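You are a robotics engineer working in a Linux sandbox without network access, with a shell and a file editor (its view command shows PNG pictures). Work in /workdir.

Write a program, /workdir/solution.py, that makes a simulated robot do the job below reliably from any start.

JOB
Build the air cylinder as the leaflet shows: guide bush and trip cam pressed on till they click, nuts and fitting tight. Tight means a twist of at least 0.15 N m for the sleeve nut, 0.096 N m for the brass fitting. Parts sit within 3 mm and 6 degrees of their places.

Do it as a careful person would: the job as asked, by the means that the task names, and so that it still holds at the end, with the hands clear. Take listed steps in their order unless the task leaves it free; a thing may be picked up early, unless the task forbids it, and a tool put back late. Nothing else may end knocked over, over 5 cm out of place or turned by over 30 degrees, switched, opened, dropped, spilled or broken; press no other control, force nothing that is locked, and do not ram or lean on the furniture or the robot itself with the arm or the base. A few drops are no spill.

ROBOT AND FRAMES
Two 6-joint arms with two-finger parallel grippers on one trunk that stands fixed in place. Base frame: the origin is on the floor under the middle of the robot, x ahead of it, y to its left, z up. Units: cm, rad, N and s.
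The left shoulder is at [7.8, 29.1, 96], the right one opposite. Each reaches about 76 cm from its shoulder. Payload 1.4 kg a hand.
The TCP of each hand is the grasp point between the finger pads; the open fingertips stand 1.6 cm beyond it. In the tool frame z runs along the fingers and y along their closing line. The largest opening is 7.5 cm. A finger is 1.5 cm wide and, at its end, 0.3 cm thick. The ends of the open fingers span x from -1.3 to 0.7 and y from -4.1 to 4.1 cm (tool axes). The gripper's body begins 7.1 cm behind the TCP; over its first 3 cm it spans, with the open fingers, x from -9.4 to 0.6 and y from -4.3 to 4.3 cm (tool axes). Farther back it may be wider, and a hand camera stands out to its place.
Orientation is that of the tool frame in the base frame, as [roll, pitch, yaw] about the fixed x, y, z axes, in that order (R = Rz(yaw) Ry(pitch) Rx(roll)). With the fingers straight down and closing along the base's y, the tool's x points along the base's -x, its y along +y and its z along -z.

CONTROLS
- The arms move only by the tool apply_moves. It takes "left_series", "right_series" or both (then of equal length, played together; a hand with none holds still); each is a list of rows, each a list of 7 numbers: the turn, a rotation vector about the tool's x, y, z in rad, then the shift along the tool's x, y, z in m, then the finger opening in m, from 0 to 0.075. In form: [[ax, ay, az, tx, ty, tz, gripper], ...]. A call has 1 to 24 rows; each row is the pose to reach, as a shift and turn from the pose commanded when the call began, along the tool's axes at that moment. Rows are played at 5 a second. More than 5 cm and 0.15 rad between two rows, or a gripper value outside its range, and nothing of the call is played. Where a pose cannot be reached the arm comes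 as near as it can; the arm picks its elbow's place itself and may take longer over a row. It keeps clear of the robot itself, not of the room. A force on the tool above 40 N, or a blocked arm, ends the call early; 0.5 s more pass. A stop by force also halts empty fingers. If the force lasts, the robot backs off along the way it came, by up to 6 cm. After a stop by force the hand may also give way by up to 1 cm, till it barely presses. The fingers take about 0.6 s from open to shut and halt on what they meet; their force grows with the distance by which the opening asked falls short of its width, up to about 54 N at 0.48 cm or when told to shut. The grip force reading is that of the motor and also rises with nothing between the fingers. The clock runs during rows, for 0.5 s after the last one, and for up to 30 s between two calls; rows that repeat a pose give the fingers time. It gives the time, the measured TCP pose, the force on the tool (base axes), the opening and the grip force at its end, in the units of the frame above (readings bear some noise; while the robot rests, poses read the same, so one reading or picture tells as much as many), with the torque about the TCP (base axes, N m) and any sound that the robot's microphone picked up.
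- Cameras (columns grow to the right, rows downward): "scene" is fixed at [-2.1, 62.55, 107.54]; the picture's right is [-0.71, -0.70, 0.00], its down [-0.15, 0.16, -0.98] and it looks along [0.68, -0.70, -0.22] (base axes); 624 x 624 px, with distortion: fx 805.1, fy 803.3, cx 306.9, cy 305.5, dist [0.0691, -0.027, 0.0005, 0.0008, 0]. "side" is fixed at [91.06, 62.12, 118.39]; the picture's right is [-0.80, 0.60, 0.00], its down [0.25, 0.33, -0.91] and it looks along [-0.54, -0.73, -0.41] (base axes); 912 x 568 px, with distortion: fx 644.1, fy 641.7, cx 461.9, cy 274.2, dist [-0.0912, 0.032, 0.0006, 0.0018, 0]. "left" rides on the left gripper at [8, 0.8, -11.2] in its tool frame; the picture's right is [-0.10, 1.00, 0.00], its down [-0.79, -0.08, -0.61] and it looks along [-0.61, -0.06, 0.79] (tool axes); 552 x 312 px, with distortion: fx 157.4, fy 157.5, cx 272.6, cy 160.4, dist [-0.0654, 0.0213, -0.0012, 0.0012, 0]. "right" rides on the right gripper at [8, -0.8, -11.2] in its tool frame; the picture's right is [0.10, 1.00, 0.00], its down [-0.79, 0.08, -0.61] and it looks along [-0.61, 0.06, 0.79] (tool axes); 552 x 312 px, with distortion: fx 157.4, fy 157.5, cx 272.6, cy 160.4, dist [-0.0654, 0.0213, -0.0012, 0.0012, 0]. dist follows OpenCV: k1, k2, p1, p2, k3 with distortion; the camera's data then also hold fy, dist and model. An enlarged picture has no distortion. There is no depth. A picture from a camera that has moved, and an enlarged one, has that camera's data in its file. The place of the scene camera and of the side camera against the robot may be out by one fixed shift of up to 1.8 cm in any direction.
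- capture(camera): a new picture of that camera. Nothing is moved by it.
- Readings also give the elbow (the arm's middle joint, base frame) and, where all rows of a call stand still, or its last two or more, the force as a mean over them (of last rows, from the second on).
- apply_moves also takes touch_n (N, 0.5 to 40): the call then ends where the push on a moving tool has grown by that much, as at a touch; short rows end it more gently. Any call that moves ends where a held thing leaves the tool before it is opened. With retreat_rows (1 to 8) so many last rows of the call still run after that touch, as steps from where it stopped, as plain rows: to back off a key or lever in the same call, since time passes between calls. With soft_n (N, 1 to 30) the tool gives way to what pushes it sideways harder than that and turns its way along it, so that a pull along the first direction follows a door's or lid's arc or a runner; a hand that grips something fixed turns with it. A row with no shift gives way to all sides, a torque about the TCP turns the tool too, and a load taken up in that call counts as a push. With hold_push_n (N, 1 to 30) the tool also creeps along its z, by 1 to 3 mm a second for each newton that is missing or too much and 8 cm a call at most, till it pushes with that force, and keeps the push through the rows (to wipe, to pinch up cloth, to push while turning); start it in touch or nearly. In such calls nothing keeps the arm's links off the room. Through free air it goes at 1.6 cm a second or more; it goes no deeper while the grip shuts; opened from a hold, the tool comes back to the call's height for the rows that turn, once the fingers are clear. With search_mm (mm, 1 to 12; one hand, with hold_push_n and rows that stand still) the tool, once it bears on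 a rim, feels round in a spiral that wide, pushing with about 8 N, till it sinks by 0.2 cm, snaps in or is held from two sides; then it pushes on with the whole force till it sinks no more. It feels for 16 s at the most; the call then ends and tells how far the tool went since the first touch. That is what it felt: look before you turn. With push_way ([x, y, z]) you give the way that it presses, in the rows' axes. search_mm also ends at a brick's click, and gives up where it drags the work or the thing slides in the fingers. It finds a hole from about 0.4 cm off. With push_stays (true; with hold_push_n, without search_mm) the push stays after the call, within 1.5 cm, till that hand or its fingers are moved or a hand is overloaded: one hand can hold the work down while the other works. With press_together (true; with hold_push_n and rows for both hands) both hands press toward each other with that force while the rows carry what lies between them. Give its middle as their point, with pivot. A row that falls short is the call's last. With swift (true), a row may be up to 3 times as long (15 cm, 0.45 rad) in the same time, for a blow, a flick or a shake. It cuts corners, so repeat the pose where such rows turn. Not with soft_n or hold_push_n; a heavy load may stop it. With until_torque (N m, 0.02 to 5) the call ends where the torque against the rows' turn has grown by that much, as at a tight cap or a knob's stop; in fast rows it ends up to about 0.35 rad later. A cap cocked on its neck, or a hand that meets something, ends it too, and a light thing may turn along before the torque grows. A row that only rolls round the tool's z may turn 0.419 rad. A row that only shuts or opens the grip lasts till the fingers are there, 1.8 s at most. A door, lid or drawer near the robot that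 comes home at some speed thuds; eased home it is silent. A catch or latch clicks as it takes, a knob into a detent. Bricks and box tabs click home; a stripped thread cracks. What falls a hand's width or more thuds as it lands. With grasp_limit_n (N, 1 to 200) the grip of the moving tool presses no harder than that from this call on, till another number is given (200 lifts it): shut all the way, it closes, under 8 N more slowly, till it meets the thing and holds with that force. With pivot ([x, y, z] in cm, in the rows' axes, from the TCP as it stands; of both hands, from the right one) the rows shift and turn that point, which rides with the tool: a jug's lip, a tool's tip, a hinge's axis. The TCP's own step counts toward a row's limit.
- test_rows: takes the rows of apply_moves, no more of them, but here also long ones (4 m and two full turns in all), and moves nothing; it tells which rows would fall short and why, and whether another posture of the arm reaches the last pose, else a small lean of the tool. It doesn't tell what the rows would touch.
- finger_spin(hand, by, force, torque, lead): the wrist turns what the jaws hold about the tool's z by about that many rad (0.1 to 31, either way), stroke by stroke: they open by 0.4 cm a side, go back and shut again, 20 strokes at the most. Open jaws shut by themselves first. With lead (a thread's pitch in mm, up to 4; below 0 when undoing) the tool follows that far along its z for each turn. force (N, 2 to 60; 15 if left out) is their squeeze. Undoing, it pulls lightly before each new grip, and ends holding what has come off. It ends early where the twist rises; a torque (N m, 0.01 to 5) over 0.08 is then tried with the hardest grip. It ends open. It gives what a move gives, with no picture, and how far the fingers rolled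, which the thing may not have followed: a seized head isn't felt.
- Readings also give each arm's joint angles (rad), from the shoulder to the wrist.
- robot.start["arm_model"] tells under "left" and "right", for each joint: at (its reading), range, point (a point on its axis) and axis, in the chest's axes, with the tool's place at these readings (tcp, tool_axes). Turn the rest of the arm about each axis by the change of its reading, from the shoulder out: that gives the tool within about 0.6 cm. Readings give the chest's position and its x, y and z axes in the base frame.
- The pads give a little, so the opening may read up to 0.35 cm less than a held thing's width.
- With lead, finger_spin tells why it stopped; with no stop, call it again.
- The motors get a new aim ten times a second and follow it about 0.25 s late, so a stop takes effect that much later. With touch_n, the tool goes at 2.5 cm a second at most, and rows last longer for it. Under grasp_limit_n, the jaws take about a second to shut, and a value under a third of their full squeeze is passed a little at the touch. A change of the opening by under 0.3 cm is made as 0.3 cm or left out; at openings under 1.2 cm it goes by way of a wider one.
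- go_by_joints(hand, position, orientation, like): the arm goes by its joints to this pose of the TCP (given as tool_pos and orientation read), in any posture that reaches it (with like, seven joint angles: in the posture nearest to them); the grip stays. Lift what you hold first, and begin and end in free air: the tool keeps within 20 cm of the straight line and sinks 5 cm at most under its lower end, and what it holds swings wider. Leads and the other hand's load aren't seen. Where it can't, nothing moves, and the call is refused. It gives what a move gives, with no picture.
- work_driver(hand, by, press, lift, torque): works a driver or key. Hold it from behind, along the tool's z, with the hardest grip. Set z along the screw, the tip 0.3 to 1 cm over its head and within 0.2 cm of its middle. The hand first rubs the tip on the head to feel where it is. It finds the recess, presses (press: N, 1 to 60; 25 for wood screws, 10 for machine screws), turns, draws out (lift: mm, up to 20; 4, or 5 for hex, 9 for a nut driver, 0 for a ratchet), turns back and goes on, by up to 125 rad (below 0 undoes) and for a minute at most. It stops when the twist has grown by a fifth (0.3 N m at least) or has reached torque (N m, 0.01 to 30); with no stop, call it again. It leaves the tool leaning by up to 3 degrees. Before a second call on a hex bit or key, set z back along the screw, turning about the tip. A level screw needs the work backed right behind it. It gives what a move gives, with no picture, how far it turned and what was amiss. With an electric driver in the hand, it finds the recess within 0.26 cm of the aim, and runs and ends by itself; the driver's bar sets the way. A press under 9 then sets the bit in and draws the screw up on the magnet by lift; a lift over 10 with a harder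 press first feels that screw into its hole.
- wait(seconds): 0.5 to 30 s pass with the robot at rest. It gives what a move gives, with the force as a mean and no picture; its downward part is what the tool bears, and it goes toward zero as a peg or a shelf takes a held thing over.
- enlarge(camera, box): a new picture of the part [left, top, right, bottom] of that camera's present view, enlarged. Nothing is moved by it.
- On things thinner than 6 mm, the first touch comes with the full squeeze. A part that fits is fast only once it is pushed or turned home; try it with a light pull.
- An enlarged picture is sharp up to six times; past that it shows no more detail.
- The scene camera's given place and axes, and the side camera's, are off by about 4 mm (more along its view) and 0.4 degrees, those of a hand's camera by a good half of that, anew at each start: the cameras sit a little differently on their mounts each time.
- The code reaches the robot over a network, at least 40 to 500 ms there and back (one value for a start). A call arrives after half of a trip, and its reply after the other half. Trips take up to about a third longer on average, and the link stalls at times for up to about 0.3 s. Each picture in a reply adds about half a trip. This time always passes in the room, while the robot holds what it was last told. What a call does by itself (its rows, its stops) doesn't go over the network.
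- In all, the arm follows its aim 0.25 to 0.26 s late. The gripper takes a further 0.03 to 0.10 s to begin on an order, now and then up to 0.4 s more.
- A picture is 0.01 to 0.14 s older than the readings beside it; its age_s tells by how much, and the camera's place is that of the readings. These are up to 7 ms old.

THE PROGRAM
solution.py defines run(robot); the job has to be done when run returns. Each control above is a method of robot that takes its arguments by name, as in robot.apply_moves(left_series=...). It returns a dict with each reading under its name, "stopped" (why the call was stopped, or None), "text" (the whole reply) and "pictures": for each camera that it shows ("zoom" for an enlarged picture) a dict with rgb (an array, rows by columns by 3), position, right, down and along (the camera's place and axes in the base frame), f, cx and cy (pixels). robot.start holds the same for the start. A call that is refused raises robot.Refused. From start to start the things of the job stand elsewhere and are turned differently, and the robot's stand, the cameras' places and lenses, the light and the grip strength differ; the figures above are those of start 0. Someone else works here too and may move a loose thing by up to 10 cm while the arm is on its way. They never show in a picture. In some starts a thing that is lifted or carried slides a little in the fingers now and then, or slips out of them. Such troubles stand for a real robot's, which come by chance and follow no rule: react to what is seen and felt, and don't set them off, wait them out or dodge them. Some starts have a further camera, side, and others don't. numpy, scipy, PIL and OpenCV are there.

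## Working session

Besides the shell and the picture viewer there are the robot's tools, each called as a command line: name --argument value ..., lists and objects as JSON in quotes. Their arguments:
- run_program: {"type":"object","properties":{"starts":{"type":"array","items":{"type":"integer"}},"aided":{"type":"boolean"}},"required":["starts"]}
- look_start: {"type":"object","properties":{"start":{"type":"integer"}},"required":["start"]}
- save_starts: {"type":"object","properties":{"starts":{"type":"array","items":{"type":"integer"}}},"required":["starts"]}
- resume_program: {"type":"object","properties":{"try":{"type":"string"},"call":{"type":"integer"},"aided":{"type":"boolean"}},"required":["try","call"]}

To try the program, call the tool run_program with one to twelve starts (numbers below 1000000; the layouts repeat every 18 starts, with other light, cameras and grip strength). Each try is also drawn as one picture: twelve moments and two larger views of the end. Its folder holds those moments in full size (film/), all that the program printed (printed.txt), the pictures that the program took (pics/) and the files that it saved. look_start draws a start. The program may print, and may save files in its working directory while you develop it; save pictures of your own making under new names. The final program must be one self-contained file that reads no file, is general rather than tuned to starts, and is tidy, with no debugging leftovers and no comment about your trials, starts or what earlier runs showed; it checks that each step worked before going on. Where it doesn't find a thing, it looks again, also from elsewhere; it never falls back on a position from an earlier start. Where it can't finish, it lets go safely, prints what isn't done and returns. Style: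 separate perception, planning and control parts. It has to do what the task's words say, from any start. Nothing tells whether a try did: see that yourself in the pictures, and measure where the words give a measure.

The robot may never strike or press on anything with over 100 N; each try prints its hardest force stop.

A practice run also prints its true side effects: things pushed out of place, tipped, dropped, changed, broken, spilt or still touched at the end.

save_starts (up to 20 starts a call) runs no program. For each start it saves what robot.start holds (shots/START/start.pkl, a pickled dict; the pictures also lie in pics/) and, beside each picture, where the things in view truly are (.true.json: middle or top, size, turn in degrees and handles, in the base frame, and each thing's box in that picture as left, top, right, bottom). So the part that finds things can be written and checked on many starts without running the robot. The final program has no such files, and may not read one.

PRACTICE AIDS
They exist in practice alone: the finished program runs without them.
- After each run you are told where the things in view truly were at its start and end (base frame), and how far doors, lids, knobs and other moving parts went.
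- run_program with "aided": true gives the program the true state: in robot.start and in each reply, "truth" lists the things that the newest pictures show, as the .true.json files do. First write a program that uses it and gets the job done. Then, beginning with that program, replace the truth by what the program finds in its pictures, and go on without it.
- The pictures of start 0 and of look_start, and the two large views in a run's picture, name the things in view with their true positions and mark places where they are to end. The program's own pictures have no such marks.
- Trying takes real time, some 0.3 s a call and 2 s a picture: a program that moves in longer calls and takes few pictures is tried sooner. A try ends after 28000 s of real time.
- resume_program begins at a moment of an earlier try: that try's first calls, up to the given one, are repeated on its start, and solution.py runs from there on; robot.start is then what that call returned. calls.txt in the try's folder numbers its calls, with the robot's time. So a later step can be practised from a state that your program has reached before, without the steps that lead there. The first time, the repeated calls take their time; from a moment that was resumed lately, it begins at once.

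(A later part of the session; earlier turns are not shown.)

run_program --starts '[118,119,120,121,122,123,124,125,126,127]'

```text
start 118: the program ran to its end; ended at 2541 s after 1249 calls; force stops 0; side effects: none; picture: runs/027_start118/film.png
truly, at the start (base frame, cm): buffer ring middle [26.3, 22.9, 75.3], turned -67.0 degrees; cylinder barrel middle [47.7, 20.5, 79.0], turned 51.0 degrees; rodded piston middle [55.2, 12.4, 81.0], turned -20.0 degrees; return spring middle [25.0, 17.5, 77.8], turned 151.0 degrees; front cap middle [54.3, 0.0, 76.4], turned -88.0 degrees; nylon washer middle [31.6, 3.8, 75.9], turned -90.0 degrees; nylon washer middle [31.6, -1.4, 75.9], turned -90.0 degrees; nylon washer middle [31.6, -6.6, 75.9], turned -90.0 degrees; nylon washer middle [31.6, -11.8, 75.9], turned -90.0 degrees; guide bush middle [26.6, -1.0, 75.7], turned -6.0 degrees; sleeve nut middle [30.7, -29.4, 75.9], turned -12.0 degrees; sleeve nut middle [26.5, -10.0, 75.9], turned 90.0 degrees; sleeve nut middle [44.0, -20.8, 75.9], turned -54.0 degrees; sleeve nut middle [26.3, -24.6, 75.9], turned -157.0 degrees; trip cam middle [52.7, -7.5, 76.0], turned 52.0 degrees; brass fitting middle [53.0, -18.3, 75.7], turned 149.0 degrees
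truly, at the end (base frame, cm): buffer ring middle [44.2, -3.9, 78.5], turned 53.0 degrees; cylinder barrel middle [44.2, -4.0, 82.2], turned 152.0 degrees; rodded piston middle [44.2, -4.0, 85.2], turned 25.0 degrees; return spring middle [44.1, -4.0, 83.4], turned 108.0 degrees; front cap middle [44.2, -3.9, 87.6], turned -90.0 degrees; nylon washer middle [42.0, -1.8, 88.2], turned -101.0 degrees; nylon washer middle [46.4, -1.8, 88.2], turned -165.0 degrees; nylon washer middle [46.4, -6.1, 88.2], turned 107.0 degrees; nylon washer middle [41.9, -6.2, 88.2], turned -134.0 degrees; guide bush middle [44.2, -3.9, 89.2], turned 175.0 degrees; sleeve nut middle [42.0, -6.1, 89.9], turned -112.0 degrees; sleeve nut middle [46.4, -1.7, 89.9], turned 46.0 degrees; sleeve nut middle [46.4, -6.1, 89.9], turned -78.0 degrees; sleeve nut middle [42.0, -1.7, 89.9], turned 149.0 degrees; trip cam middle [44.2, -4.0, 91.6], turned 29.0 degrees; brass fitting middle [44.2, -10.3, 79.0], turned -65.0 degrees
The cylinder is built.

start 119: the program ran to its end; ended at 2691 s after 1540 calls; force stops 0; side effects: none; picture: runs/027_start119/film.png
truly, at the start (base frame, cm): buffer ring middle [45.0, 22.7, 75.3], turned -72.0 degrees; cylinder barrel middle [48.2, 12.7, 79.0], turned -68.0 degrees; rodded piston middle [60.2, 10.5, 81.0], turned 162.0 degrees; return spring middle [36.5, 15.8, 77.8], turned 153.0 degrees; front cap middle [63.6, 0.4, 76.4], turned 95.0 degrees; nylon washer middle [41.6, 3.8, 75.9], turned -90.0 degrees; nylon washer middle [41.6, -1.4, 75.9], turned -90.0 degrees; nylon washer middle [41.6, -6.6, 75.9], turned -90.0 degrees; nylon washer middle [41.6, -11.8, 75.9], turned -90.0 degrees; guide bush middle [61.1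, 19.1, 75.7], turned -129.0 degrees; sleeve nut middle [37.6, 2.3, 75.9], turned 7.0 degrees; sleeve nut middle [36.0, -21.0, 75.9], turned 92.0 degrees; sleeve nut middle [31.8, -4.5, 75.5], turned -150.0 degrees; sleeve nut middle [61.1, -17.4, 75.9], turned 0.0 degrees; trip cam middle [36.0, -13.4, 76.0], turned -112.0 degrees; brass fitting middle [57.3, -22.4, 75.7], turned 146.0 degrees
truly, at the end (base frame, cm): buffer ring middle [54.2, -4.0, 78.5], turned -79.0 degrees; cylinder barrel middle [54.2, -4.1, 82.2], turned -84.0 degrees; rodded piston middle [54.3, -4.0, 85.2], turned 167.0 degrees; return spring middle [54.2, -4.0, 83.4], turned 145.0 degrees; front cap middle [54.2, -4.0, 87.6], turned 90.0 degrees; nylon washer middle [52.0, -1.8, 88.2], turned -75.0 degrees; nylon washer middle [56.4, -1.8, 88.2], turned -166.0 degrees; nylon washer middle [56.4, -6.2, 88.2], turned -135.0 degrees; nylon washer middle [52.0, -6.2, 88.2], turned -135.0 degrees; guide bush middle [54.2, -4.0, 89.2], turned 129.0 degrees; sleeve nut middle [56.4, -6.2, 89.9], turned -129.0 degrees; sleeve nut middle [52.0, -6.2, 89.9], turned -169.0 degrees; sleeve nut middle [52.0, -1.8, 89.9], turned -1.0 degrees; sleeve nut middle [56.4, -1.8, 89.9], turned 136.0 degrees; trip cam middle [54.3, -4.0, 91.6], turned -105.0 degrees; brass fitting middle [54.2, -10.4, 79.0], turned -69.0 degrees
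Setback: the fingers met something on their way down.
Setback: the fingers did not close on the buffer ring.
Setback: the piston slipped out of the fingers.
The cylinder is built.

start 120: the program ran to its end; ended at 2648 s after 1383 calls; force stops 0; side effects: none; picture: runs/027_start120/film.png
truly, at the start (base frame, cm): buffer ring middle [36.3, 16.7, 75.3], turned -180.0 degrees; cylinder barrel middle [48.7, 14.3, 79.0], turned 21.0 degrees; rodded piston middle [52.2, 25.1, 81.0], turned 165.0 degrees; return spring middle [34.8, 2.6, 77.8], turned 33.0 degrees; front cap middle [58.1, 15.4, 76.4], turned 103.0 degrees; nylon washer middle [41.6, 8.8, 75.9], turned -90.0 degrees; nylon washer middle [41.6, 3.6, 75.9], turned -90.0 degrees; nylon washer middle [41.6, -1.6, 75.9], turned -90.0 degrees; nylon washer middle [41.6, -6.8, 75.9], turned -90.0 degrees; guide bush middle [46.8, -5.6, 75.7], turned -1.0 degrees; sleeve nut middle [58.1, -13.2, 75.9], turned 105.0 degrees; sleeve nut middle [57.2, -18.1, 75.9], turned -91.0 degrees; sleeve nut middle [64.8, -17.6, 75.9], turned 53.0 degrees; sleeve nut middle [36.6, -21.9, 75.9], turned -110.0 degrees; trip cam middle [31.7, -10.8, 75.2], turned -131.0 degrees; brass fitting middle [46.8, 7.3, 75.7], turned 40.0 degrees
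truly, at the end (base frame, cm): buffer ring middle [54.2, 1.0, 78.5], turned 115.0 degrees; cylinder barrel middle [54.2, 0.9, 82.2], turned -43.0 degrees; rodded piston middle [54.2, 1.0, 85.2], turned 72.0 degrees; return spring middle [54.2, 1.0, 83.4], turned 69.0 degrees; front cap middle [54.2, 1.0, 87.6], turned 180.0 degrees; nylon washer middle [52.0, 3.2, 88.2], turned -15.0 degrees; nylon washer middle [56.4, 3.2, 88.2], turned 149.0 degrees; nylon washer middle [56.4, -1.2, 88.2], turned 30.0 degrees; nylon washer middle [52.0, -1.2, 88.2], turned -135.0 degrees; guide bush middle [54.2, 1.0, 89.2], turned -27.0 degrees; sleeve nut middle [52.0, 3.2, 89.9], turned 159.0 degrees; sleeve nut middle [56.4, 3.2, 89.9], turned -161.0 degrees; sleeve nut middle [56.4, -1.2, 89.9], turned -129.0 degrees; sleeve nut middle [52.0, -1.2, 89.9], turned 156.0 degrees; trip cam middle [54.2, 1.0, 91.6], turned 164.0 degrees; brass fitting middle [54.2, -5.4, 79.0], turned -120.0 degrees
The cylinder is built.

start 121: the program ran to its end; ended at 2718 s after 1540 calls; force stops 0; side effects: none; picture: runs/027_start121/film.png
truly, at the start (base frame, cm): buffer ring middle [41.9, -11.9, 75.3], turned -44.0 degrees; cylinder barrel middle [69.4, -5.3, 79.0], turned -180.0 degrees; rodded piston middle [62.4, 6.8, 81.0], turned -47.0 degrees; return spring middle [66.7, -22.3, 77.8], turned -157.0 degrees; front cap middle [54.1, 1.0, 76.4], turned -90.0 degrees; nylon washer middle [46.6, -6.2, 75.9], turned -90.0 degrees; nylon washer middle [46.6, -11.4, 75.9], turned -90.0 degrees; nylon washer middle [46.6, -16.6, 75.9], turned -90.0 degrees; nylon washer middle [46.6, -21.8, 75.9], turned -90.0 degrees; guide bush middle [35.4, 9.8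, 74.9], turned -79.0 degrees; sleeve nut middle [45.2, -2.8, 75.9], turned -5.0 degrees; sleeve nut middle [50.3, -13.3, 75.9], turned 164.0 degrees; sleeve nut middle [49.1, -26.0, 75.9], turned 167.0 degrees; sleeve nut middle [46.1, -33.4, 75.9], turned 44.0 degrees; trip cam middle [56.8, -38.9, 76.0], turned -123.0 degrees; brass fitting middle [70.1, -26.6, 75.7], turned -53.0 degrees
truly, at the end (base frame, cm): buffer ring middle [59.2, -14.0, 78.5], turned -36.0 degrees; cylinder barrel middle [59.2, -14.1, 82.2], turned 165.0 degrees; rodded piston middle [59.2, -14.1, 85.2], turned -144.0 degrees; return spring middle [59.2, -14.1, 83.4], turned -117.0 degrees; front cap middle [59.2, -14.1, 87.6], turned -90.0 degrees; nylon washer middle [57.0, -11.9, 88.2], turned 166.0 degrees; nylon washer middle [61.3, -11.9, 88.2], turned -136.0 degrees; nylon washer middle [61.3, -16.2, 88.2], turned -135.0 degrees; nylon washer middle [56.9, -16.3, 88.2], turned -152.0 degrees; guide bush middle [59.2, -14.1, 89.2], turned 109.0 degrees; sleeve nut middle [61.3, -11.9, 89.9], turned -178.0 degrees; sleeve nut middle [56.9, -11.9, 89.9], turned 115.0 degrees; sleeve nut middle [61.3, -16.3, 89.9], turned -154.0 degrees; sleeve nut middle [56.9, -16.3, 89.9], turned -167.0 degrees; trip cam middle [59.2, -14.1, 91.6], turned 20.0 degrees; brass fitting middle [59.1, -20.5, 79.0], turned 156.0 degrees
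Setback: the piston slipped out of the fingers.
The cylinder is built.

start 122: the program ran to its end; ended at 2128 s after 1382 calls; force stops 0; side effects: none; picture: runs/027_start122/film.png
truly, at the start (base frame, cm): buffer ring middle [31.6, 14.9, 75.0], turned 98.0 degrees; cylinder barrel middle [41.2, 15.6, 78.7], turned -12.0 degrees; rodded piston middle [54.0, -9.0, 81.0], turned -27.0 degrees; return spring middle [34.2, -26.6, 77.8], turned 0.0 degrees; front cap middle [53.0, 9.5, 76.4], turned 90.0 degrees; nylon washer middle [31.6, -6.2, 75.9], turned -90.0 degrees; nylon washer middle [31.6, -11.4, 75.9], turned -90.0 degrees; nylon washer middle [31.6, -16.6, 75.9], turned -90.0 degrees; nylon washer middle [31.6, -21.8, 75.9], turned -90.0 degrees; guide bush middle [47.0, 10.2, 75.7], turned -131.0 degrees; sleeve nut middle [56.3, -33.3, 75.9], turned -3.0 degrees; sleeve nut middle [47.6, -26.8, 75.9], turned 37.0 degrees; sleeve nut middle [35.9, 2.2, 75.9], turned 37.0 degrees; sleeve nut middle [22.3, -13.0, 75.2], turned -147.0 degrees; trip cam middle [40.7, -28.4, 76.0], turned -127.0 degrees; brass fitting middle [27.3, -27.0, 75.7], turned -9.0 degrees
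truly, at the end (base frame, cm): buffer ring middle [44.2, -14.0, 78.5], turned -68.0 degrees; cylinder barrel middle [44.2, -13.9, 82.2], turned -164.0 degrees; rodded piston middle [44.1, -14.0, 85.2], turned -86.0 degrees; return spring middle [44.1, -13.9, 83.4], turned 83.0 degrees; front cap middle [44.1, -14.0, 87.6], turned 0.0 degrees; nylon washer middle [42.0, -11.8, 88.2], turned -56.0 degrees; nylon washer middle [46.4, -11.8, 88.2], turned -165.0 degrees; nylon washer middle [46.3, -16.1, 88.2], turned 106.0 degrees; guide bush middle [44.1, -14.0, 89.2], turned -160.0 degrees; sleeve nut middle [46.4, -16.2, 89.9], turned -149.0 degrees; sleeve nut middle [46.4, -11.8, 89.9], turned 135.0 degrees; sleeve nut middle [42.0, -11.8, 89.9], turned 101.0 degrees; sleeve nut middle [42.0, -16.2, 89.9], turned -155.0 degrees; trip cam middle [44.1, -14.0, 91.6], turned -136.0 degrees; brass fitting middle [44.2, -20.4, 79.0], turned -179.0 degrees
Setback: the brass fitting slipped out of the fingers.
Setback: the brass fitting slipped out of the fingers.
The cylinder is built.

start 123: the program ran to its end; ended at 2343 s after 1357 calls; force stops 0; side effects: none; picture: runs/027_start123/film.png
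truly, at the start (base frame, cm): buffer ring middle [28.1, -13.5, 75.3], turned -145.0 degrees; cylinder barrel middle [24.3, 19.9, 79.0], turned 134.0 degrees; rodded piston middle [54.2, 12.0, 81.0], turned 86.0 degrees; return spring middle [35.1, 26.6, 77.8], turned -33.0 degrees; front cap middle [34.2, 19.7, 76.4], turned -30.0 degrees; nylon washer middle [31.6, 8.8, 75.9], turned -90.0 degrees; nylon washer middle [31.6, 3.6, 75.9], turned -90.0 degrees; nylon washer middle [31.6, -1.6, 75.9], turned -90.0 degrees; nylon washer middle [31.6, -6.8, 75.9], turned -90.0 degrees; guide bush middle [43.8, 31.4, 74.9], turned 68.0 degrees; sleeve nut middle [49.8, -22.4, 75.9], turned 29.0 degrees; sleeve nut middle [51.3, -6.0, 75.9], turned 101.0 degrees; sleeve nut middle [25.4, -2.7, 75.9], turned 23.0 degrees; sleeve nut middle [26.6, -21.6, 75.9], turned -178.0 degrees; trip cam middle [32.9, -21.3, 76.0], turned -111.0 degrees; brass fitting middle [25.0, 8.7, 75.7], turned 42.0 degrees
truly, at the end (base frame, cm): buffer ring middle [44.1, 0.9, 78.5], turned 73.0 degrees; cylinder barrel middle [44.2, 1.0, 82.2], turned -109.0 degrees; rodded piston middle [44.2, 1.0, 85.2], turned 113.0 degrees; return spring middle [44.2, 0.9, 83.4], turned -88.0 degrees; front cap middle [44.2, 1.0, 87.6], turned 0.0 degrees; nylon washer middle [42.0, 3.2, 88.2], turned -37.0 degrees; nylon washer middle [46.3, 3.2, 88.2], turned 75.0 degrees; nylon washer middle [46.3, -1.2, 88.2], turned -16.0 degrees; nylon washer middle [41.8, -1.3, 88.2], turned -76.0 degrees; guide bush middle [44.1, 1.0, 89.2], turned 1.0 degrees; sleeve nut middle [46.3, -1.2, 89.9], turned -93.0 degrees; sleeve nut middle [46.3, 3.2, 89.9], turned 85.0 degrees; sleeve nut middle [41.9,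 3.2, 89.9], turned 149.0 degrees; sleeve nut middle [41.9, -1.2, 89.9], turned 99.0 degrees; trip cam middle [44.2, 1.0, 91.6], turned -123.0 degrees; brass fitting middle [44.1, -5.4, 79.0], turned -125.0 degrees
Setback: the trip cam is not where it should be.
The cylinder is built.

start 124: the program ran to its end; ended at 2775 s after 1603 calls; force stops 0; side effects: none; picture: runs/027_start124/film.png
truly, at the start (base frame, cm): buffer ring middle [65.8, 15.2, 75.3], turned 76.0 degrees; cylinder barrel middle [37.1, 17.3, 79.0], turned -41.0 degrees; rodded piston middle [65.0, 27.8, 81.0], turned -41.0 degrees; return spring middle [44.0, 20.6, 77.8], turned -149.0 degrees; front cap middle [51.2, 15.8, 76.4], turned 117.0 degrees; nylon washer middle [41.6, 8.8, 75.9], turned -90.0 degrees; nylon washer middle [41.6, 3.6, 75.9], turned -90.0 degrees; nylon washer middle [41.6, -1.6, 75.9], turned -90.0 degrees; nylon washer middle [41.6, -6.8, 75.9], turned -90.0 degrees; guide bush middle [35.1, 26.3, 75.7], turned -54.0 degrees; sleeve nut middle [34.2, -0.3, 75.9], turned -116.0 degrees; sleeve nut middle [36.0, -20.9, 75.9], turned 134.0 degrees; sleeve nut middle [66.3, -5.6, 75.9], turned 36.0 degrees; sleeve nut middle [45.3, -5.2, 75.9], turned 81.0 degrees; trip cam middle [63.8, -22.4, 76.0], turned 5.0 degrees; brass fitting middle [44.1, 14.9, 75.7], turned 46.0 degrees
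truly, at the end (base frame, cm): buffer ring middle [54.2, 1.1, 78.5], turned 102.0 degrees; cylinder barrel middle [54.3, 1.1, 82.2], turned -96.0 degrees; rodded piston middle [54.3, 1.0, 85.2], turned -73.0 degrees; return spring middle [54.3, 1.0, 83.4], turned 127.0 degrees; front cap middle [54.3, 1.1, 87.6], turned 180.0 degrees; nylon washer middle [52.0, -1.1, 88.2], turned -46.0 degrees; nylon washer middle [56.4, 3.3, 88.2], turned -60.0 degrees; nylon washer middle [56.4, -1.0, 88.2], turned -119.0 degrees; nylon washer middle [52.1, 3.3, 88.2], turned -57.0 degrees; guide bush middle [54.3, 1.1, 89.2], turned -25.0 degrees; sleeve nut middle [56.4, -1.1, 89.9], turned -104.0 degrees; sleeve nut middle [52.0, -1.1, 89.9], turned 176.0 degrees; sleeve nut middle [52.0, 3.3, 89.9], turned 90.0 degrees; sleeve nut middle [56.4, 3.3, 89.9], turned 115.0 degrees; trip cam middle [54.3, 1.0, 91.6], turned 40.0 degrees; brass fitting middle [54.3, -5.3, 79.0], turned -118.0 degrees
Setback: the washer has moved in the fingers.
Setback: the washer is not where it should be.
The cylinder is built.

start 125: the program ran to its end; ended at 2127 s after 1254 calls; force stops 0; side effects: none; picture: runs/027_start125/film.png
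truly, at the start (base frame, cm): buffer ring middle [24.4, -1.5, 75.3], turned 17.0 degrees; cylinder barrel middle [38.0, 12.9, 79.0], turned 65.0 degrees; rodded piston middle [47.3, 7.1, 81.0], turned 154.0 degrees; return spring middle [24.4, -22.2, 77.8], turned -128.0 degrees; front cap middle [39.1, 1.0, 76.4], turned -90.0 degrees; nylon washer middle [31.6, -6.2, 75.9], turned -90.0 degrees; nylon washer middle [31.6, -11.4, 75.9], turned -90.0 degrees; nylon washer middle [31.6, -16.6, 75.9], turned -90.0 degrees; nylon washer middle [31.6, -21.8, 75.9], turned -90.0 degrees; guide bush middle [26.9, -11.4, 75.7], turned 127.0 degrees; sleeve nut middle [56.4, -17.1, 75.9], turned 20.0 degrees; sleeve nut middle [24.4, -17.9, 75.9], turned 172.0 degrees; sleeve nut middle [30.5, -27.1, 75.9], turned -27.0 degrees; sleeve nut middle [56.6, -29.1, 75.9], turned 86.0 degrees; trip cam middle [32.6, -33.2, 76.0], turned 11.0 degrees; brass fitting middle [45.3, 0.7, 75.7], turned 87.0 degrees
truly, at the end (base frame, cm): buffer ring middle [44.1, -14.0, 78.5], turned 62.0 degrees; cylinder barrel middle [44.2, -14.0, 82.2], turned 93.0 degrees; rodded piston middle [44.2, -14.0, 85.2], turned 79.0 degrees; return spring middle [44.1, -14.0, 83.4], turned 131.0 degrees; front cap middle [44.2, -14.0, 87.6], turned 0.0 degrees; nylon washer middle [41.9, -11.7, 88.2], turned -56.0 degrees; nylon washer middle [46.3, -11.8, 88.2], turned -166.0 degrees; nylon washer middle [46.3, -16.1, 88.2], turned 105.0 degrees; nylon washer middle [41.9, -16.2, 88.2], turned -135.0 degrees; guide bush middle [44.2, -14.0, 89.2], turned 146.0 degrees; sleeve nut middle [46.3, -11.8, 89.9], turned 116.0 degrees; sleeve nut middle [41.9, -11.8, 89.9], turned 120.0 degrees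; sleeve nut middle [41.9, -16.2, 89.9], turned -135.0 degrees; sleeve nut middle [46.3, -16.2, 89.9], turned -133.0 degrees; trip cam middle [44.2, -14.0, 91.6], turned 112.0 degrees; brass fitting middle [44.1, -20.4, 79.0], turned -87.0 degrees
The cylinder is built.

start 126: the program ran to its end; ended at 3092 s after 1509 calls; force stops 0; side effects: none; picture: runs/027_start126/film.png
truly, at the start (base frame, cm): buffer ring middle [42.3, 17.9, 75.3], turned -109.0 degrees; cylinder barrel middle [51.5, 25.0, 79.0], turned -35.0 degrees; rodded piston middle [71.1, 12.4, 81.0], turned -96.0 degrees; return spring middle [68.8, 2.8, 77.8], turned -57.0 degrees; front cap middle [65.3, 26.4, 76.4], turned 15.0 degrees; nylon washer middle [46.6, 8.8, 75.9], turned -90.0 degrees; nylon washer middle [46.6, 3.6, 75.9], turned -90.0 degrees; nylon washer middle [46.6, -1.6, 75.9], turned -90.0 degrees; nylon washer middle [46.6, -6.8, 75.9], turned -90.0 degrees; guide bush middle [51.8, 18.8, 75.7], turned 175.0 degrees; sleeve nut middle [52.6, -13.0, 75.9], turned -133.0 degrees; sleeve nut middle [41.9, 2.6, 75.9], turned -62.0 degrees; sleeve nut middle [67.3, -15.7, 75.9], turned -155.0 degrees; sleeve nut middle [41.7, -21.5, 75.9], turned -164.0 degrees; trip cam middle [35.6, -5.9, 75.2], turned 131.0 degrees; brass fitting middle [39.8, -11.3, 75.7], turned -85.0 degrees
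truly, at the end (base frame, cm): buffer ring middle [59.1, 0.9, 78.5], turned -108.0 degrees; cylinder barrel middle [59.2, 0.9, 82.2], turned -13.0 degrees; rodded piston middle [59.2, 0.9, 85.2], turned -111.0 degrees; return spring middle [59.2, 1.0, 83.4], turned -47.0 degrees; front cap middle [59.1, 0.9, 87.6], turned 0.0 degrees; nylon washer middle [57.0, 3.2, 88.2], turned -179.0 degrees; nylon washer middle [61.3, 3.2, 88.2], turned -166.0 degrees; nylon washer middle [61.4, -1.2, 88.2], turned -36.0 degrees; nylon washer middle [56.9, -1.3, 88.2], turned -150.0 degrees; guide bush middle [59.1, 0.9, 89.2], turned -178.0 degrees; sleeve nut middle [61.3, 3.2, 89.9], turned 129.0 degrees; sleeve nut middle [56.9, 3.2, 89.9], turned 89.0 degrees; sleeve nut middle [61.3, -1.2, 89.9], turned -124.0 degrees; sleeve nut middle [56.9, -1.2, 89.9], turned 149.0 degrees; trip cam middle [59.2, 0.9, 91.6], turned 179.0 degrees; brass fitting middle [59.1, -5.4, 79.0], turned -157.0 degrees
Setback: the sleeve nut is not where it should be.
Setback: the trip cam is not where it should be.
The cylinder is built.

start 127: the program ran to its end; ended at 3051 s after 1872 calls; force stops 0; side effects: none; picture: runs/027_start127/film.png
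truly, at the start (base frame, cm): buffer ring middle [18.8, 13.9, 75.2], turned 26.0 degrees; cylinder barrel middle [37.5, 10.8, 79.0], turned -34.0 degrees; rodded piston middle [47.6, -10.3, 81.0], turned -28.0 degrees; return spring middle [51.4, 3.3, 77.8], turned 124.0 degrees; front cap middle [18.7, 22.0, 76.2], turned -102.0 degrees; nylon washer middle [26.6, 3.8, 75.9], turned -90.0 degrees; nylon washer middle [26.6, -1.4, 75.9], turned -90.0 degrees; nylon washer middle [26.6, -6.6, 75.9], turned -90.0 degrees; nylon washer middle [26.6, -11.8, 75.9], turned -90.0 degrees; guide bush middle [46.6, 21.0, 75.7], turned -66.0 degrees; sleeve nut middle [17.8, -1.6, 75.1], turned 99.0 degrees; sleeve nut middle [37.5, -18.1, 75.9], turned 34.0 degrees; sleeve nut middle [27.0, -17.6, 75.9], turned 97.0 degrees; sleeve nut middle [47.9, -28.7, 75.9], turned 121.0 degrees; trip cam middle [17.7, -13.2, 75.5], turned -163.0 degrees; brass fitting middle [47.8, -17.2, 75.7], turned 59.0 degrees
truly, at the end (base frame, cm): buffer ring middle [39.1, -3.9, 78.5], turned 158.0 degrees; cylinder barrel middle [39.1, -4.0, 82.2], turned 57.0 degrees; rodded piston middle [39.1, -3.9, 85.2], turned -136.0 degrees; return spring middle [39.2, -3.9, 83.4], turned 112.0 degrees; front cap middle [39.1, -3.9, 87.6], turned 180.0 degrees; nylon washer middle [36.9, -1.7, 88.2], turned -31.0 degrees; nylon washer middle [41.3, -1.8, 88.2], turned -151.0 degrees; nylon washer middle [41.3, -6.1, 88.2], turned 104.0 degrees; nylon washer middle [36.9, -6.1, 88.2], turned -135.0 degrees; guide bush middle [39.1, -3.9, 89.2], turned 101.0 degrees; sleeve nut middle [36.9, -1.7, 89.9], turned -152.0 degrees; sleeve nut middle [41.3, -1.7, 89.9], turned 62.0 degrees; sleeve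 nut middle [41.3, -6.1, 89.9], turned -92.0 degrees; sleeve nut middle [36.9, -6.1, 89.9], turned 127.0 degrees; trip cam middle [39.1, -3.9, 91.6], turned 122.0 degrees; brass fitting middle [39.1, -10.3, 79.0], turned -165.0 degrees
Setback: no way is found to bring the sleeve nut to its place.
Setback: no way is found to bring the sleeve nut to its place.
Setback: no way is found to bring the sleeve nut to its place.
Setback: no way is found to bring the sleeve nut to its place.
Setback: no way is found to bring the sleeve nut to its place.
Setback: no way is found to bring the sleeve nut to its place.
Setback: no way is found to bring the sleeve nut to its place.
Setback: no way is found to bring the sleeve nut to its place.
Setback: the sleeve nut is not where it should be.
The cylinder is built.
```

View /workdir/runs/027_start122/film.png

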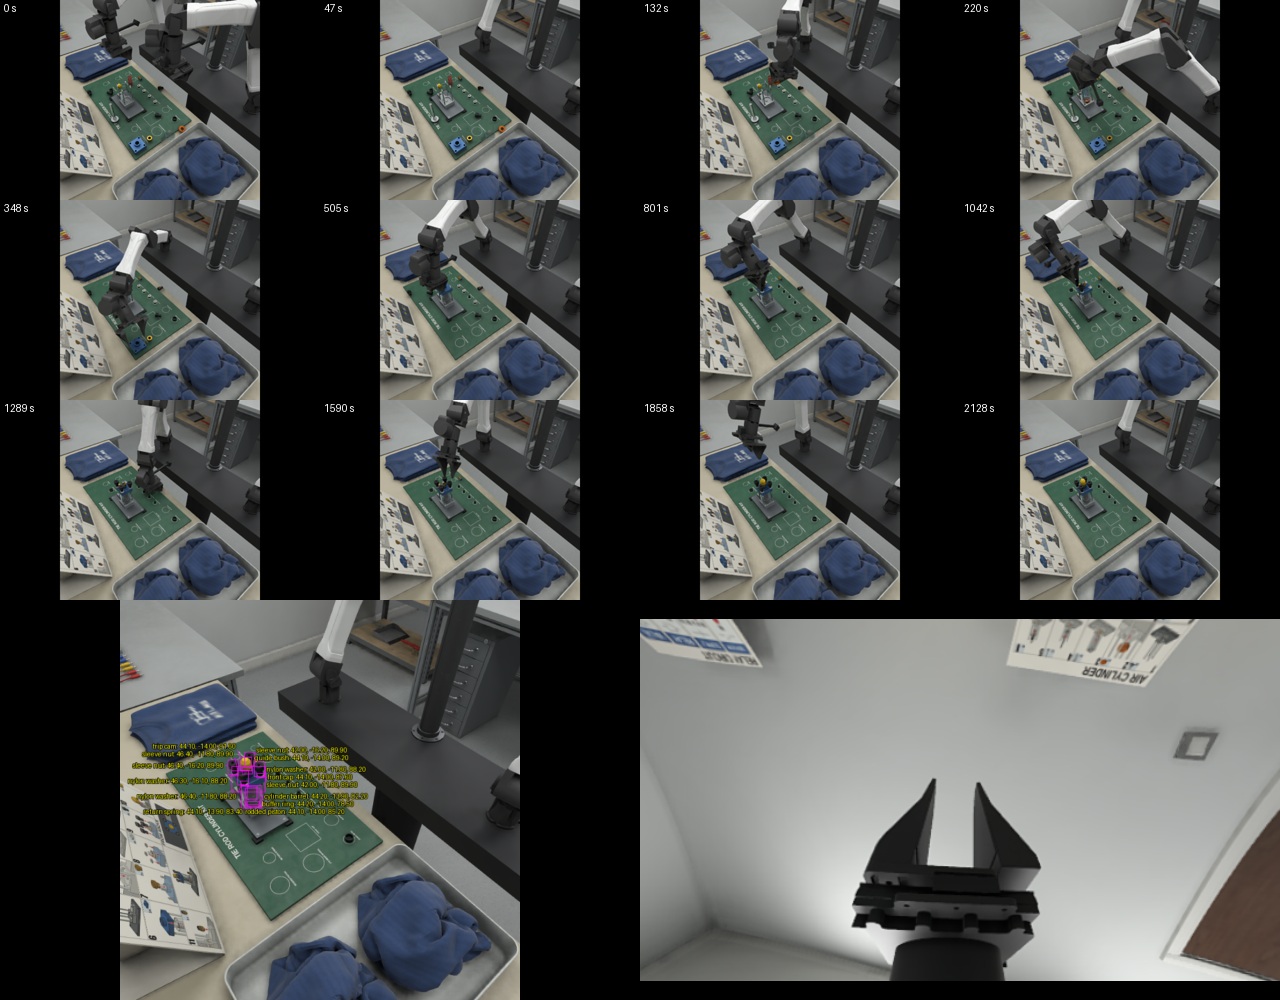

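View /workdir/runs/027_start127/film.png

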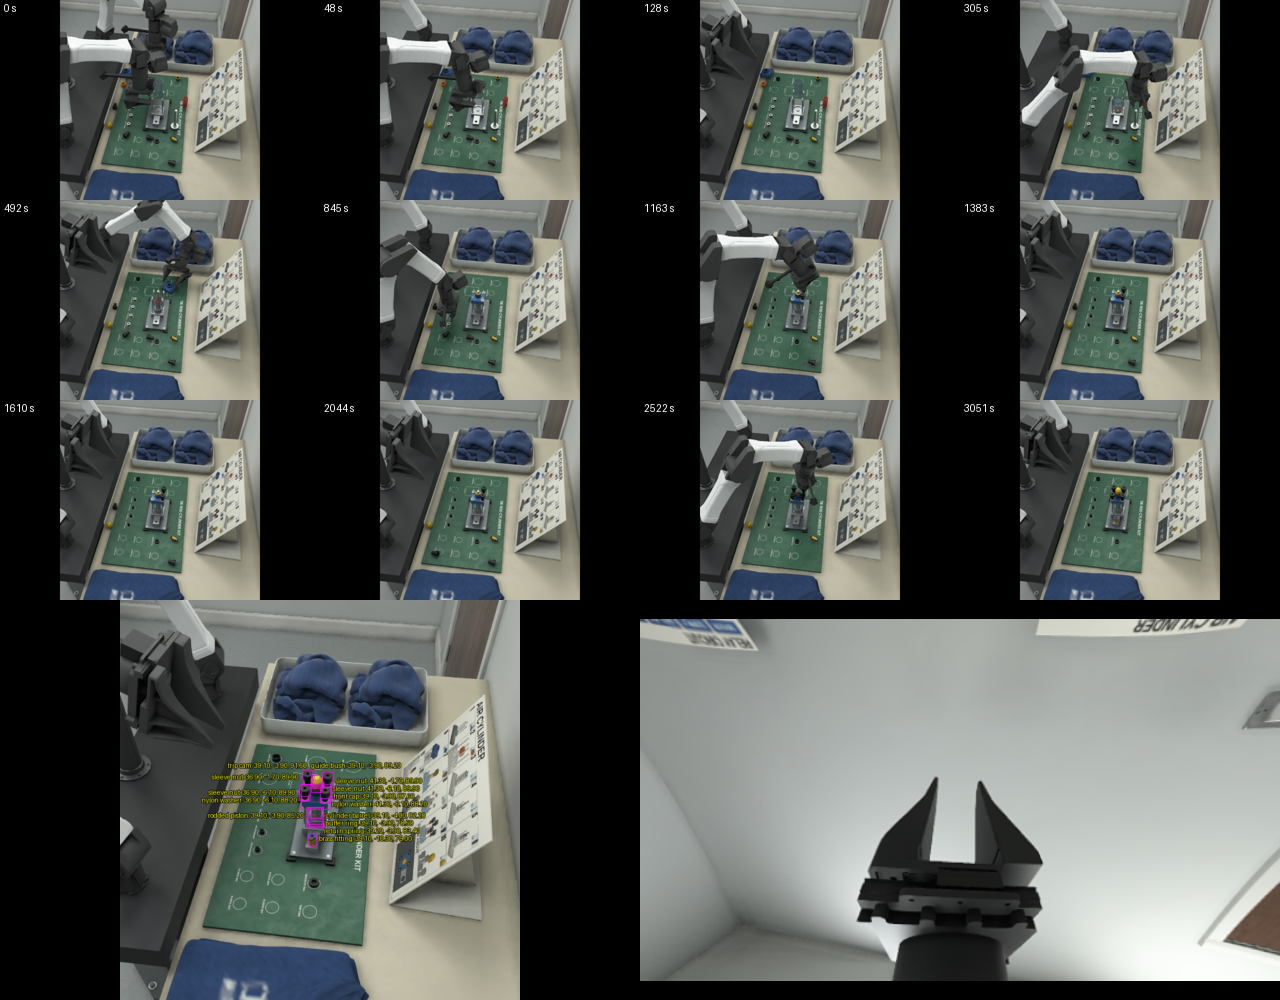

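```bash
cd /workdir && ls runs/027_start127 runs/027_start127/film; head -5 runs/027_start127/calls.txt; tail -5 runs/027_start127/calls.txt; cat runs/027_start127/printed.txt; awk '{$1="";$2="";$3="";print}' runs/027_start127/calls.txt | cut -c1-80 | sort | uniq -c | sort -rn | head
```

```text
runs/027_start127:
calls.txt
film
film.png
pics
printed.txt
solution.py

runs/027_start127/film:
00_0s.png
01_48s.png
02_128s.png
03_305s.png
04_492s.png
05_845s.png
06_1163s.png
07_1383s.png
08_1610s.png
09_2044s.png
10_2522s.png
11_3051s.png
1 4.2 s apply_moves
2 5.9 s apply_moves
3 6.1 s enlarge
4 7.2 s apply_moves
5 7.3 s enlarge
1868 3043.7 s capture
1869 3043.9 s enlarge
1870 3044.5 s enlarge
1871 3044.7 s enlarge
1872 3050.5 s apply_moves
Setback: no way is found to bring the sleeve nut to its place.
Setback: no way is found to bring the sleeve nut to its place.
Setback: no way is found to bring the sleeve nut to its place.
Setback: no way is found to bring the sleeve nut to its place.
Setback: no way is found to bring the sleeve nut to its place.
Setback: no way is found to bring the sleeve nut to its place.
Setback: no way is found to bring the sleeve nut to its place.
Setback: no way is found to bring the sleeve nut to its place.
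Setback: the sleeve nut is not where it should be.
The cylinder is built.
    818    enlarge
    814    apply_moves
    240    capture
```

```bash
cd /workdir && grep -h "PLAN sleeve\|STEP 1[1-4]\|grip width\|SETBACK" runs/026_start91/log.txt | sed -n '/STEP 11/,$p' | grep -v "grip width" | cut -c1-260; cat src/60_grasps.py
```

```text
2662  918 #574 STEP 11 screw on a sleeve nut
2662  918 #574 PLAN sleeve nut 0.5 [l t50 l-40 r2 c0.1 at [ -1.6 -14.1   1.1]] [l t40 l-40 r2 c0.2 at [ 2.2  2.2 15.7]]
3258 1134 #661 STEP 12 screw on a sleeve nut
3258 1134 #661 PLAN sleeve nut 0.4 [r t19 l-70 r2 c0.0 at [-12.1 -13.6   1.1]] [r t70 l-70 r4 c0.2 at [ 2.2 -2.2 15.7]]
3761 1362 #753 STEP 13 screw on a sleeve nut
3833 1362 #753 PLAN sleeve nut 8.6 [r t18 l0 r16 c1.2 at [-21.3   2.5   0.5]] [r t11 l0 r4 c0.1 at [-14.5 -22.5   1.1]]
3915 1440 #784 SETBACK the sleeve nut is not where it should be 
3999 1498 #838 PLAN sleeve nut 0.2 [r t36 l40 r2 c0.1 at [-15.2 -21.5   1. ]] [r t40 l40 r2 c0.2 at [-2.2  2.2 15.7]]
4561 1707 #915 STEP 14 screw on a sleeve nut
4561 1707 #915 PLAN sleeve nut 0.5 [r t8 l80 r2 c0.1 at [  8.7 -24.8   1.1]] [r t80 l80 r4 c0.2 at [-2.2 -2.2 15.7]]


# =============================================================================================
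# Planning: grips, and the way of a part from where it lies to its place
# =============================================================================================

PAD = Hull(np.array([(x, y, z) for z, back, front, _, _ in FINGER_SECTIONS[:2]
                     for x in (back, front) for y in (-9, 9)]))
PAD_POINTS = ((-0.05, 0, 1.15), (-0.35, 0, 0.7))
FINGER_CORNERS = np.array([(x, side * outer, z) for z, back, front, _, outer in FINGER_SECTIONS
                           for x in (back, front) for side in (-1, 1)])
PALM_CORNERS = Hull(np.vstack([hull.corners for shape in (PALM, camera_arm_shape(0.8), camera_arm_shape(-0.8))
                               for hull in shape.hulls])).corners


def grips_across(kind, low, high, width):
    """Poses of the tool that grip a part across its axis between two heights, each with its cost."""
    line, needed = np.outer(np.linspace(low, high, 60), Z_AXIS), min(high - low, 1.2)
    levels = [level for index, level in enumerate(np.arange(high + 0.25, low - 0.3, -min(0.25, needed / 4)))
              if min(high - level, level - low) < 0.8 or index % 5 == 0]
    part = Obstacles([(kind.shape, np.eye(4))])
    for lean, level, pad in itertools.product(kind.leans, levels, PAD_POINTS):
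        axes = tool_axes(0, lean)
        pose = frame(Z_AXIS * level - axes @ pad, axes)
        contact = (PAD.distance(transform(inverse(pose), line)) < -0.08).mean() * (high - low)
        if (contact > min(0.5, 0.7 * needed) and part.clearance(placed(pose, [ArmBody.PALM_CLOUD]), 0.6) > 0.5
                and part.clearance(ArmBody.finger_clouds(pose, width + 0.7), 0.2) > 0.1):
            yield pose, 1.5 * max(0, 1 - contact / needed) + 0.15 * (pad[2] > 1)


@functools.cache
def grips_of(kind, makeshift=False):
    """Poses of the tool in a part's frame, up to a spin about its axis, and how poorly each holds it.

    The makeshift ones take a part by its knob, or else askew.
    """
    grips = list(grips_across(kind, *kind.band, kind.width))
    if FLAT in kind.rests and kind.height < FULL_OPENING - 1.2:
        ends = [rotation(X_AXIS * side * np.pi / 2) for side in (-1, 1)]
        grips += [(frame(-axes @ pad, axes), 1.0) for axes in ends for pad in PAD_POINTS]
    if makeshift and kind.round:
        grips += [(turned(pose, rotation(X_AXIS * skew), Z_AXIS * transform(pose, PAD_POINTS[1])),
                   cost + 2 + 5 * abs(skew)) for pose, cost in grips for skew in (-0.4, -0.2, 0.2, 0.4)]
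    if makeshift and kind.knob:
        grips += [(frame(axes=rotation(Z_AXIS * spin)) @ pose, cost + 2)
                  for pose, cost in grips_across(kind, *kind.knob) for spin in kind.SPINS[kind.SPINS < kind.spins[1]]]
    return tuple(map(np.array, zip(*grips)))


def grip_width(kind, grips):
    """How wide a part is between the fingers, for one or many poses of the tool in its frame."""
    across = kind.width
    if kind.knob:
        band = (np.outer(np.linspace(*kind.band, 5), Z_AXIS) - grips[..., None, :3, 3]) @ grips[..., :3, :3]
        across = np.where(PAD.distance(band.reshape(-1, 3)).reshape(band.shape[:-1]).min(-1) < 0, across, kind.knob[2])
    return np.where(np.abs(grips[..., 2, 1]) > 0.7, kind.height, across)


def levelled(kind, pose):
    """The same pose of a round part, spun so that its y axis is level."""
    if not kind.round:
        return pose
    axis = pose[:3, 2]
    tilt, azimuth = np.arccos(np.clip(axis[2], -1, 1)), np.arctan2(axis[1], axis[0])
    return frame(pose[:3, 3], rotation(Z_AXIS * azimuth) @ rotation(Y_AXIS * tilt))


class Hold:
    """How an arm holds a part at a station: the tool's pose, the opening with which the hand comes and
    goes, and how far it rises straight up from there."""

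    def __init__(self, station, arm, tool, opening, rise, cost):
        self.station, self.arm, self.tool = station, arm, tool
        self.opening, self.rise, self.cost = opening, rise, cost
        self.width = station.width_for(tool)

    @property
    def top(self):
        return shifted(self.tool, Z_AXIS * self.rise)


def dislike(arm, tools):
    """The cost of tool poses that are much like those in which an arm has failed before."""
    costs = np.zeros(tools.shape[:-2])
    for pose in arm.shunned:
        near = np.linalg.norm(tools[..., :3, 3] - pose[:3, 3], axis=-1) < 3
        costs += near * 4 * np.maximum((tools[..., :3, :3] * pose[:3, :3]).sum((-1, -2)) - 2.6, 0)
    return costs


def is_free(arm, tool, opening, room, gap, leeway=0.06):
    """Whether an arm reaches a pose of the tool and keeps a gap to the room there."""
    angles = arm.kinematics.rough_angles(tool)
    return (arm.kinematics.leeway(angles) > leeway
            and room.clearance(arm.body.clouds(angles, opening, pose=tool), gap + 0.1, gap) > gap)


class Station:
    """A pose in which a part is taken up or let go, with the holds that the arms have on it there.

    place is the Place that the pose leads to, if any.
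    """

    FLOOR_GAP, LEAST_GAP, FREE_GAP = 0.17, 0.12, 1.5

    def __init__(self, kind, pose, arms, room, grips, least_rise=2.5, cost=0.0, place=None):
        self.kind, self.pose, self.arms, self.room = kind, pose, arms, room
        self.least_rise, self.place, self.part = least_rise, place, Obstacles([(kind.shape, pose)])
        self.grips, self.holds, self.load_gaps = grips, {}, {}
        self.spun = np.array([pose @ frame(axes=rotation(Z_AXIS * spin)) for spin in kind.spins])
        all_tools = self.spun @ grips[:, None]
        self.guesses = np.full((len(arms), *all_tools.shape[:2]), np.inf, np.float32)
        free = all_tools[..., 2, 2] < 0.3
        tools, halves = all_tools[free], (grip_width(kind, grips)[:, None] * free)[free, None, None] / 2 + 0.5
        fingers = FINGER_CORNERS + halves * np.sign(FINGER_CORNERS) * Y_AXIS
        gaps = []
        for corners, gap in ((fingers, self.FLOOR_GAP), (PALM_CORNERS, 0.7)):
            corners = tools[:, None, :3, 3] + corners @ tools[:, :3, :3].transpose(0, 2, 1)
            gaps.append((corners[..., 2] - floor_under(corners)).min(1) - gap)
        free[free] = np.minimum(*gaps) > 0
        tools = all_tools[free]
        for guesses, arm in zip(self.guesses, arms):
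            leeway = np.min([arm.kinematics.leeway(arm.kinematics.rough_angles(frame(Z_AXIS * rise) @ tools))
                             for rise in (0, least_rise + 0.5)], 0)
            guesses[free] = cost + leeway_cost(leeway - 0.02) + 0.3 * (1 + tools[:, 2, 2]) + dislike(arm, tools)
        self.costs = self.guesses.min(2)

    def hold(self, arm_index, grip):
        """The best hold of one arm with one grip, or None. costs is exact for it from then on."""
        if (arm_index, grip) not in self.holds:
            guesses, best = self.guesses[arm_index, grip], None
            for spin in np.argsort(guesses):
                if guesses[spin] >= (best.cost - 0.1 if best else np.inf):
                    break
                hold = self.examine(self.arms[arm_index], self.spun[spin] @ self.grips[grip], float(guesses[spin]))
                best = hold if hold and (not best or hold.cost < best.cost) else best
            self.holds[arm_index, grip], self.costs[arm_index, grip] = best, best.cost if best else np.inf
        return self.holds[arm_index, grip]

    def width_for(self, tool):
        return float(grip_width(self.kind, inverse(self.pose) @ tool))

    def examine(self, arm, tool, cost):
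        width = self.width_for(tool)
        gap = self.room.clearance(arm.body.hand_clouds(tool, width), 0.7, self.LEAST_GAP)
        for play, penalty in ((0.7, 0), (0.35, 0.4)) if gap > self.LEAST_GAP else ():
            opening = min(width + 2 * play, FULL_OPENING)
            way = self.way_up(arm, tool, opening)
            if way and all(arm.body.clears_trunk(shifted(tool, Z_AXIS * way[0] * share), opening)
                           for share in (0, 0.5, 1)):
                rise, least, last = way
                eye = (shifted(tool, Z_AXIS * rise) @ arm.mount)[:3, 3]
                cost += 1.5 * hidden_by(self.room.bodies, self.kind.crown(self.pose), eye).mean()
                return Hold(self, arm, tool, opening, rise,
                            cost + penalty + 2.5 * (0.7 - min(gap, least)) + 1.5 * max(0, self.FREE_GAP - last))
        return None

    def load_gap(self, rise):
        """The gap between the room and the part, once that has risen by so much."""
        if rise not in self.load_gaps:
            load = placed(shifted(self.pose, Z_AXIS * rise), self.kind.clouds)
            self.load_gaps[rise] = self.room.clearance(load, self.FREE_GAP, -9)
        return self.load_gaps[rise]

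    def way_up(self, arm, tool, opening):
        """How far the hand rises till it is free, the least gap on the way and the gap at its end; or None."""
        least, way = 0.7, None
        for rise in sorted({0, 1.2, 2.5, *(self.least_rise + np.array([0, 1.5, 3, 5, 7.5, 10, 13]))}):
            pose = shifted(tool, Z_AXIS * rise)
            angles = arm.kinematics.rough_angles(pose)
            if arm.kinematics.leeway(angles) < 0.06 or self.load_gap(rise) < min(0, self.load_gap(0)) - 0.3:
                break
            clouds = arm.body.clouds(angles, opening, pose=pose)
            gap, past_part = (body.clearance(clouds, self.FREE_GAP + 0.1, self.LEAST_GAP)
                              for body in (self.room, self.part))
            if min(gap, past_part) < self.LEAST_GAP:
                break
            least = min(least, gap)
            if rise >= self.least_rise:
                last = min(gap, past_part + 0.4, self.load_gap(rise))
                way = (rise, least, last) if not way or last > way[2] + 0.1 else way
                if last >= self.FREE_GAP:
                    break
        return way


def cheapest_holds(stations, grip_costs):
    """The cheapest holds with one arm and one grip at all of the stations, and their cost."""
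    best = np.inf, None
    while True:
        totals = sum(station.costs for station in stations) + grip_costs
        choice = np.unravel_index(totals.argmin(), totals.shape)
        if totals[choice] >= best[0] - 0.15:
            return best
        if all(station.hold(*choice) for station in stations[::-1]):
            holds = [station.hold(*choice) for station in stations]
            cost = sum(hold.cost for hold in holds) + grip_costs[choice[1]]
            best = (cost, holds) if cost < best[0] else best


def lie_alike(kind, pose, station):
    """Whether a part at a pose would gain next to nothing by being set down on the mat at a station."""
    likeness = pose[:3, 2] @ station.pose[:3, 2]
    return (kind.round and not station.place and norm((pose - station.pose)[:3, 3]) < 1.0
            and (abs(likeness) if kind.reversible else likeness) > 0.985)


class Carriage:
    """Plans how a part gets to its place, if need be by setting it down and taking it anew."""

    REGRIP_COST, GRAZE = 3.0, 0.25

    def __init__(self, place, arms, bodies):
        """Fingers that let the spring go have to stay well over the barrel's mouth, or they would open into it."""
        over_mouth = [(shape, shifted(pose, Z_AXIS * 0.3)) for shape, pose in bodies
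                      if shape is BARREL.shape and place.kind is SPRING]
        self.place, self.kind, self.arms, self.room = place, place.kind, arms, Obstacles(bodies + over_mouth)

    def goals(self, arms, grips):
        drops = [drop for drop in (0, 0.3, 0.6, 0.9, 1.5, 2.2, 2.9, 3.6) if drop <= self.place.drop]
        return [Station(self.kind, shifted(self.place.rest, Z_AXIS * drop), arms, self.room, grips,
                        max(2.5, self.place.depth + 1.5 - drop), 0.8 * drop, self.place) for drop in drops]

    def free_spots(self, count):
        """Places on the mat, well apart, with the most room round them."""
        spots = grid(np.arange(MAT_X[0] + 4, MAT_X[1] - 3, 1.5), np.arange(MAT_Y[0] + 4, MAT_Y[1] - 3, 1.5))
        columns = [cloud([spot + Z_AXIS * z for z in (0.6, 4, 8)]) for spot in spots]
        room, chosen = np.array([self.room.clearance([(column, 0)], 7.0) for column in columns]), []
        while len(chosen) < count and room.max() > min(self.kind.radius, 4.0) + 1.2:
            chosen.append(spots[room.argmax()])
            room[np.linalg.norm(spots - chosen[-1], axis=1) < 9] = 0
        return chosen

    def rests(self, arms, grips, makeshift=False):
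        """Stations on the mat. In a makeshift one, a part that was upside down is let go so as to topple over."""
        stations, tilts = [], self.kind.rests + (FLAT + 0.35,) * (makeshift and INVERTED in self.kind.rests)
        for spot, rest in itertools.product(self.free_spots(6), tilts):
            lying = 0 < rest < np.pi
            for azimuth in self.kind.SPINS[::2] if lying else [0] if self.kind.round else self.kind.SPINS[:6:2]:
                pose = on_floor(self.kind, frame(spot, rotation(Z_AXIS * azimuth) @ rotation(Y_AXIS * rest)))
                corners = transform(pose, self.kind.corners)
                footing = np.linalg.norm(corners[corners[:, 2] < 0.05] - spot, axis=1).max()
                if not floor_under(corners).any() and self.room.clearance(placed(pose, self.kind.clouds), 1.1) > 1:
                    cost = 0.1 if lying else max(0.0, 0.3 * self.kind.height / footing - 0.7)
                    lift = Z_AXIS * self.GRAZE * (self.kind is WASHER)
                    stations.append(Station(self.kind, shifted(pose, lift), arms, self.room, grips, cost=cost))
        if self.kind is RING:
            stations.append(Station(RING, RING.standing(0, PORT[1] + 0.2, PORT_TOP), arms, self.room, grips))
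        return stations

    def first_move(self, pose):
        """The holds with which to take the part from a pose and to set it down, or None.

        Where there is no other way, the first is planned as if the part lay a little higher, so that
        the fingertips will graze what it lies on; and at last makeshift grips are tried.
        """
        flips = [np.eye(4), FLIP][:1 + self.kind.reversible]
        for lift, makeshift in ((0, False), (self.GRAZE, False), (self.GRAZE, True)):
            grips, grip_costs = grips_of(self.kind, makeshift)
            goals = self.goals(self.arms, grips)
            starts = [Station(self.kind, shifted(levelled(self.kind, pose @ flip), Z_AXIS * lift), self.arms,
                              self.room, grips) for flip in flips]
            cost, holds = self.search(starts, [], goals, grip_costs)
            if cost > self.REGRIP_COST + 1.5:
                cost, holds = self.search(starts, self.rests(self.arms, grips, makeshift), goals, grip_costs)
            if holds and (lift or not lie_alike(self.kind, pose, holds[1].station)):
                note("PLAN", self.kind.name, "%.1f" % cost, *map(describe, holds))
                return holds
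        return None

    def spills(self, arms, grips):
        """Stations from which a held part is let fall a little way onto the mat, however it sits in the fingers."""
        stations = []
        for spot, azimuth, tilt in itertools.product(self.free_spots(3), (-0.8, 0, 0.8), (0.2, 0.6)):
            pose = frame(spot, tool_axes(azimuth, tilt) @ grips[0, :3, :3].T)
            lift = max(0.3 - height_over_floor(self.kind, pose), 2.2 - (pose @ grips[0])[2, 3])
            stations.append(Station(self.kind, shifted(pose, Z_AXIS * lift), arms, self.room, grips))
        return stations

    def from_hand(self, arm, to_place):
        """The hold with which to set down what an arm holds: in its place if it may be, else on the mat; or None."""
        grips = inverse(arm.held_pose)[None]
        for stations in (self.goals, self.rests, self.spills)[not to_place:]:
            holds = list(filter(None, (station.hold(0, 0) for station in stations([arm], grips))))
            if holds:
                note("FROM HAND", self.kind.name, stations.__name__, describe(min(holds, key=lambda hold: hold.cost)))
                return min(holds, key=lambda hold: hold.cost)
        return None

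    def search(self, starts, rests, goals, grip_costs):
        """Shortest way through the stations; a step is examined only once it lies on the best way."""
        stations, steps = starts + rests + goals, {}
        first_rest, first_goal = len(starts), len(starts + rests)
        lengths = np.full((len(stations),) * 2, np.inf)
        while True:
            costs = np.array([station.costs for station in stations])
            for a in range(first_rest if steps else first_goal):
                lengths[a, first_rest:] = (costs[a] + costs[first_rest:] + grip_costs).min((1, 2))
            lengths[:first_goal, first_goal:] = (costs[:first_goal, None] + costs[first_goal:] + grip_costs).min((2, 3))
            for step, (cost, _) in steps.items():
                lengths[step] = cost
            totals, before, _ = dijkstra(lengths + self.REGRIP_COST, indices=range(first_rest),
                                         return_predecessors=True, min_only=True)
            way = [first_goal + int(totals[first_goal:].argmin())]
            if totals[way[0]] > 4 * self.REGRIP_COST + 15:
                return np.inf, None
            while before[way[0]] >= 0:
                way.insert(0, before[way[0]])
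            unknown = [step for step in zip(way, way[1:]) if step not in steps]
            if not unknown:
                trace_way(self, [steps[step][1] for step in zip(way, way[1:])])
                return totals[way[-1]] - self.REGRIP_COST, steps[way[0], way[1]][1]
            a, b = unknown[0] if unknown[0][0] < first_rest else unknown[-1]
            steps[a, b] = cheapest_holds([stations[a], stations[b]], grip_costs)
```

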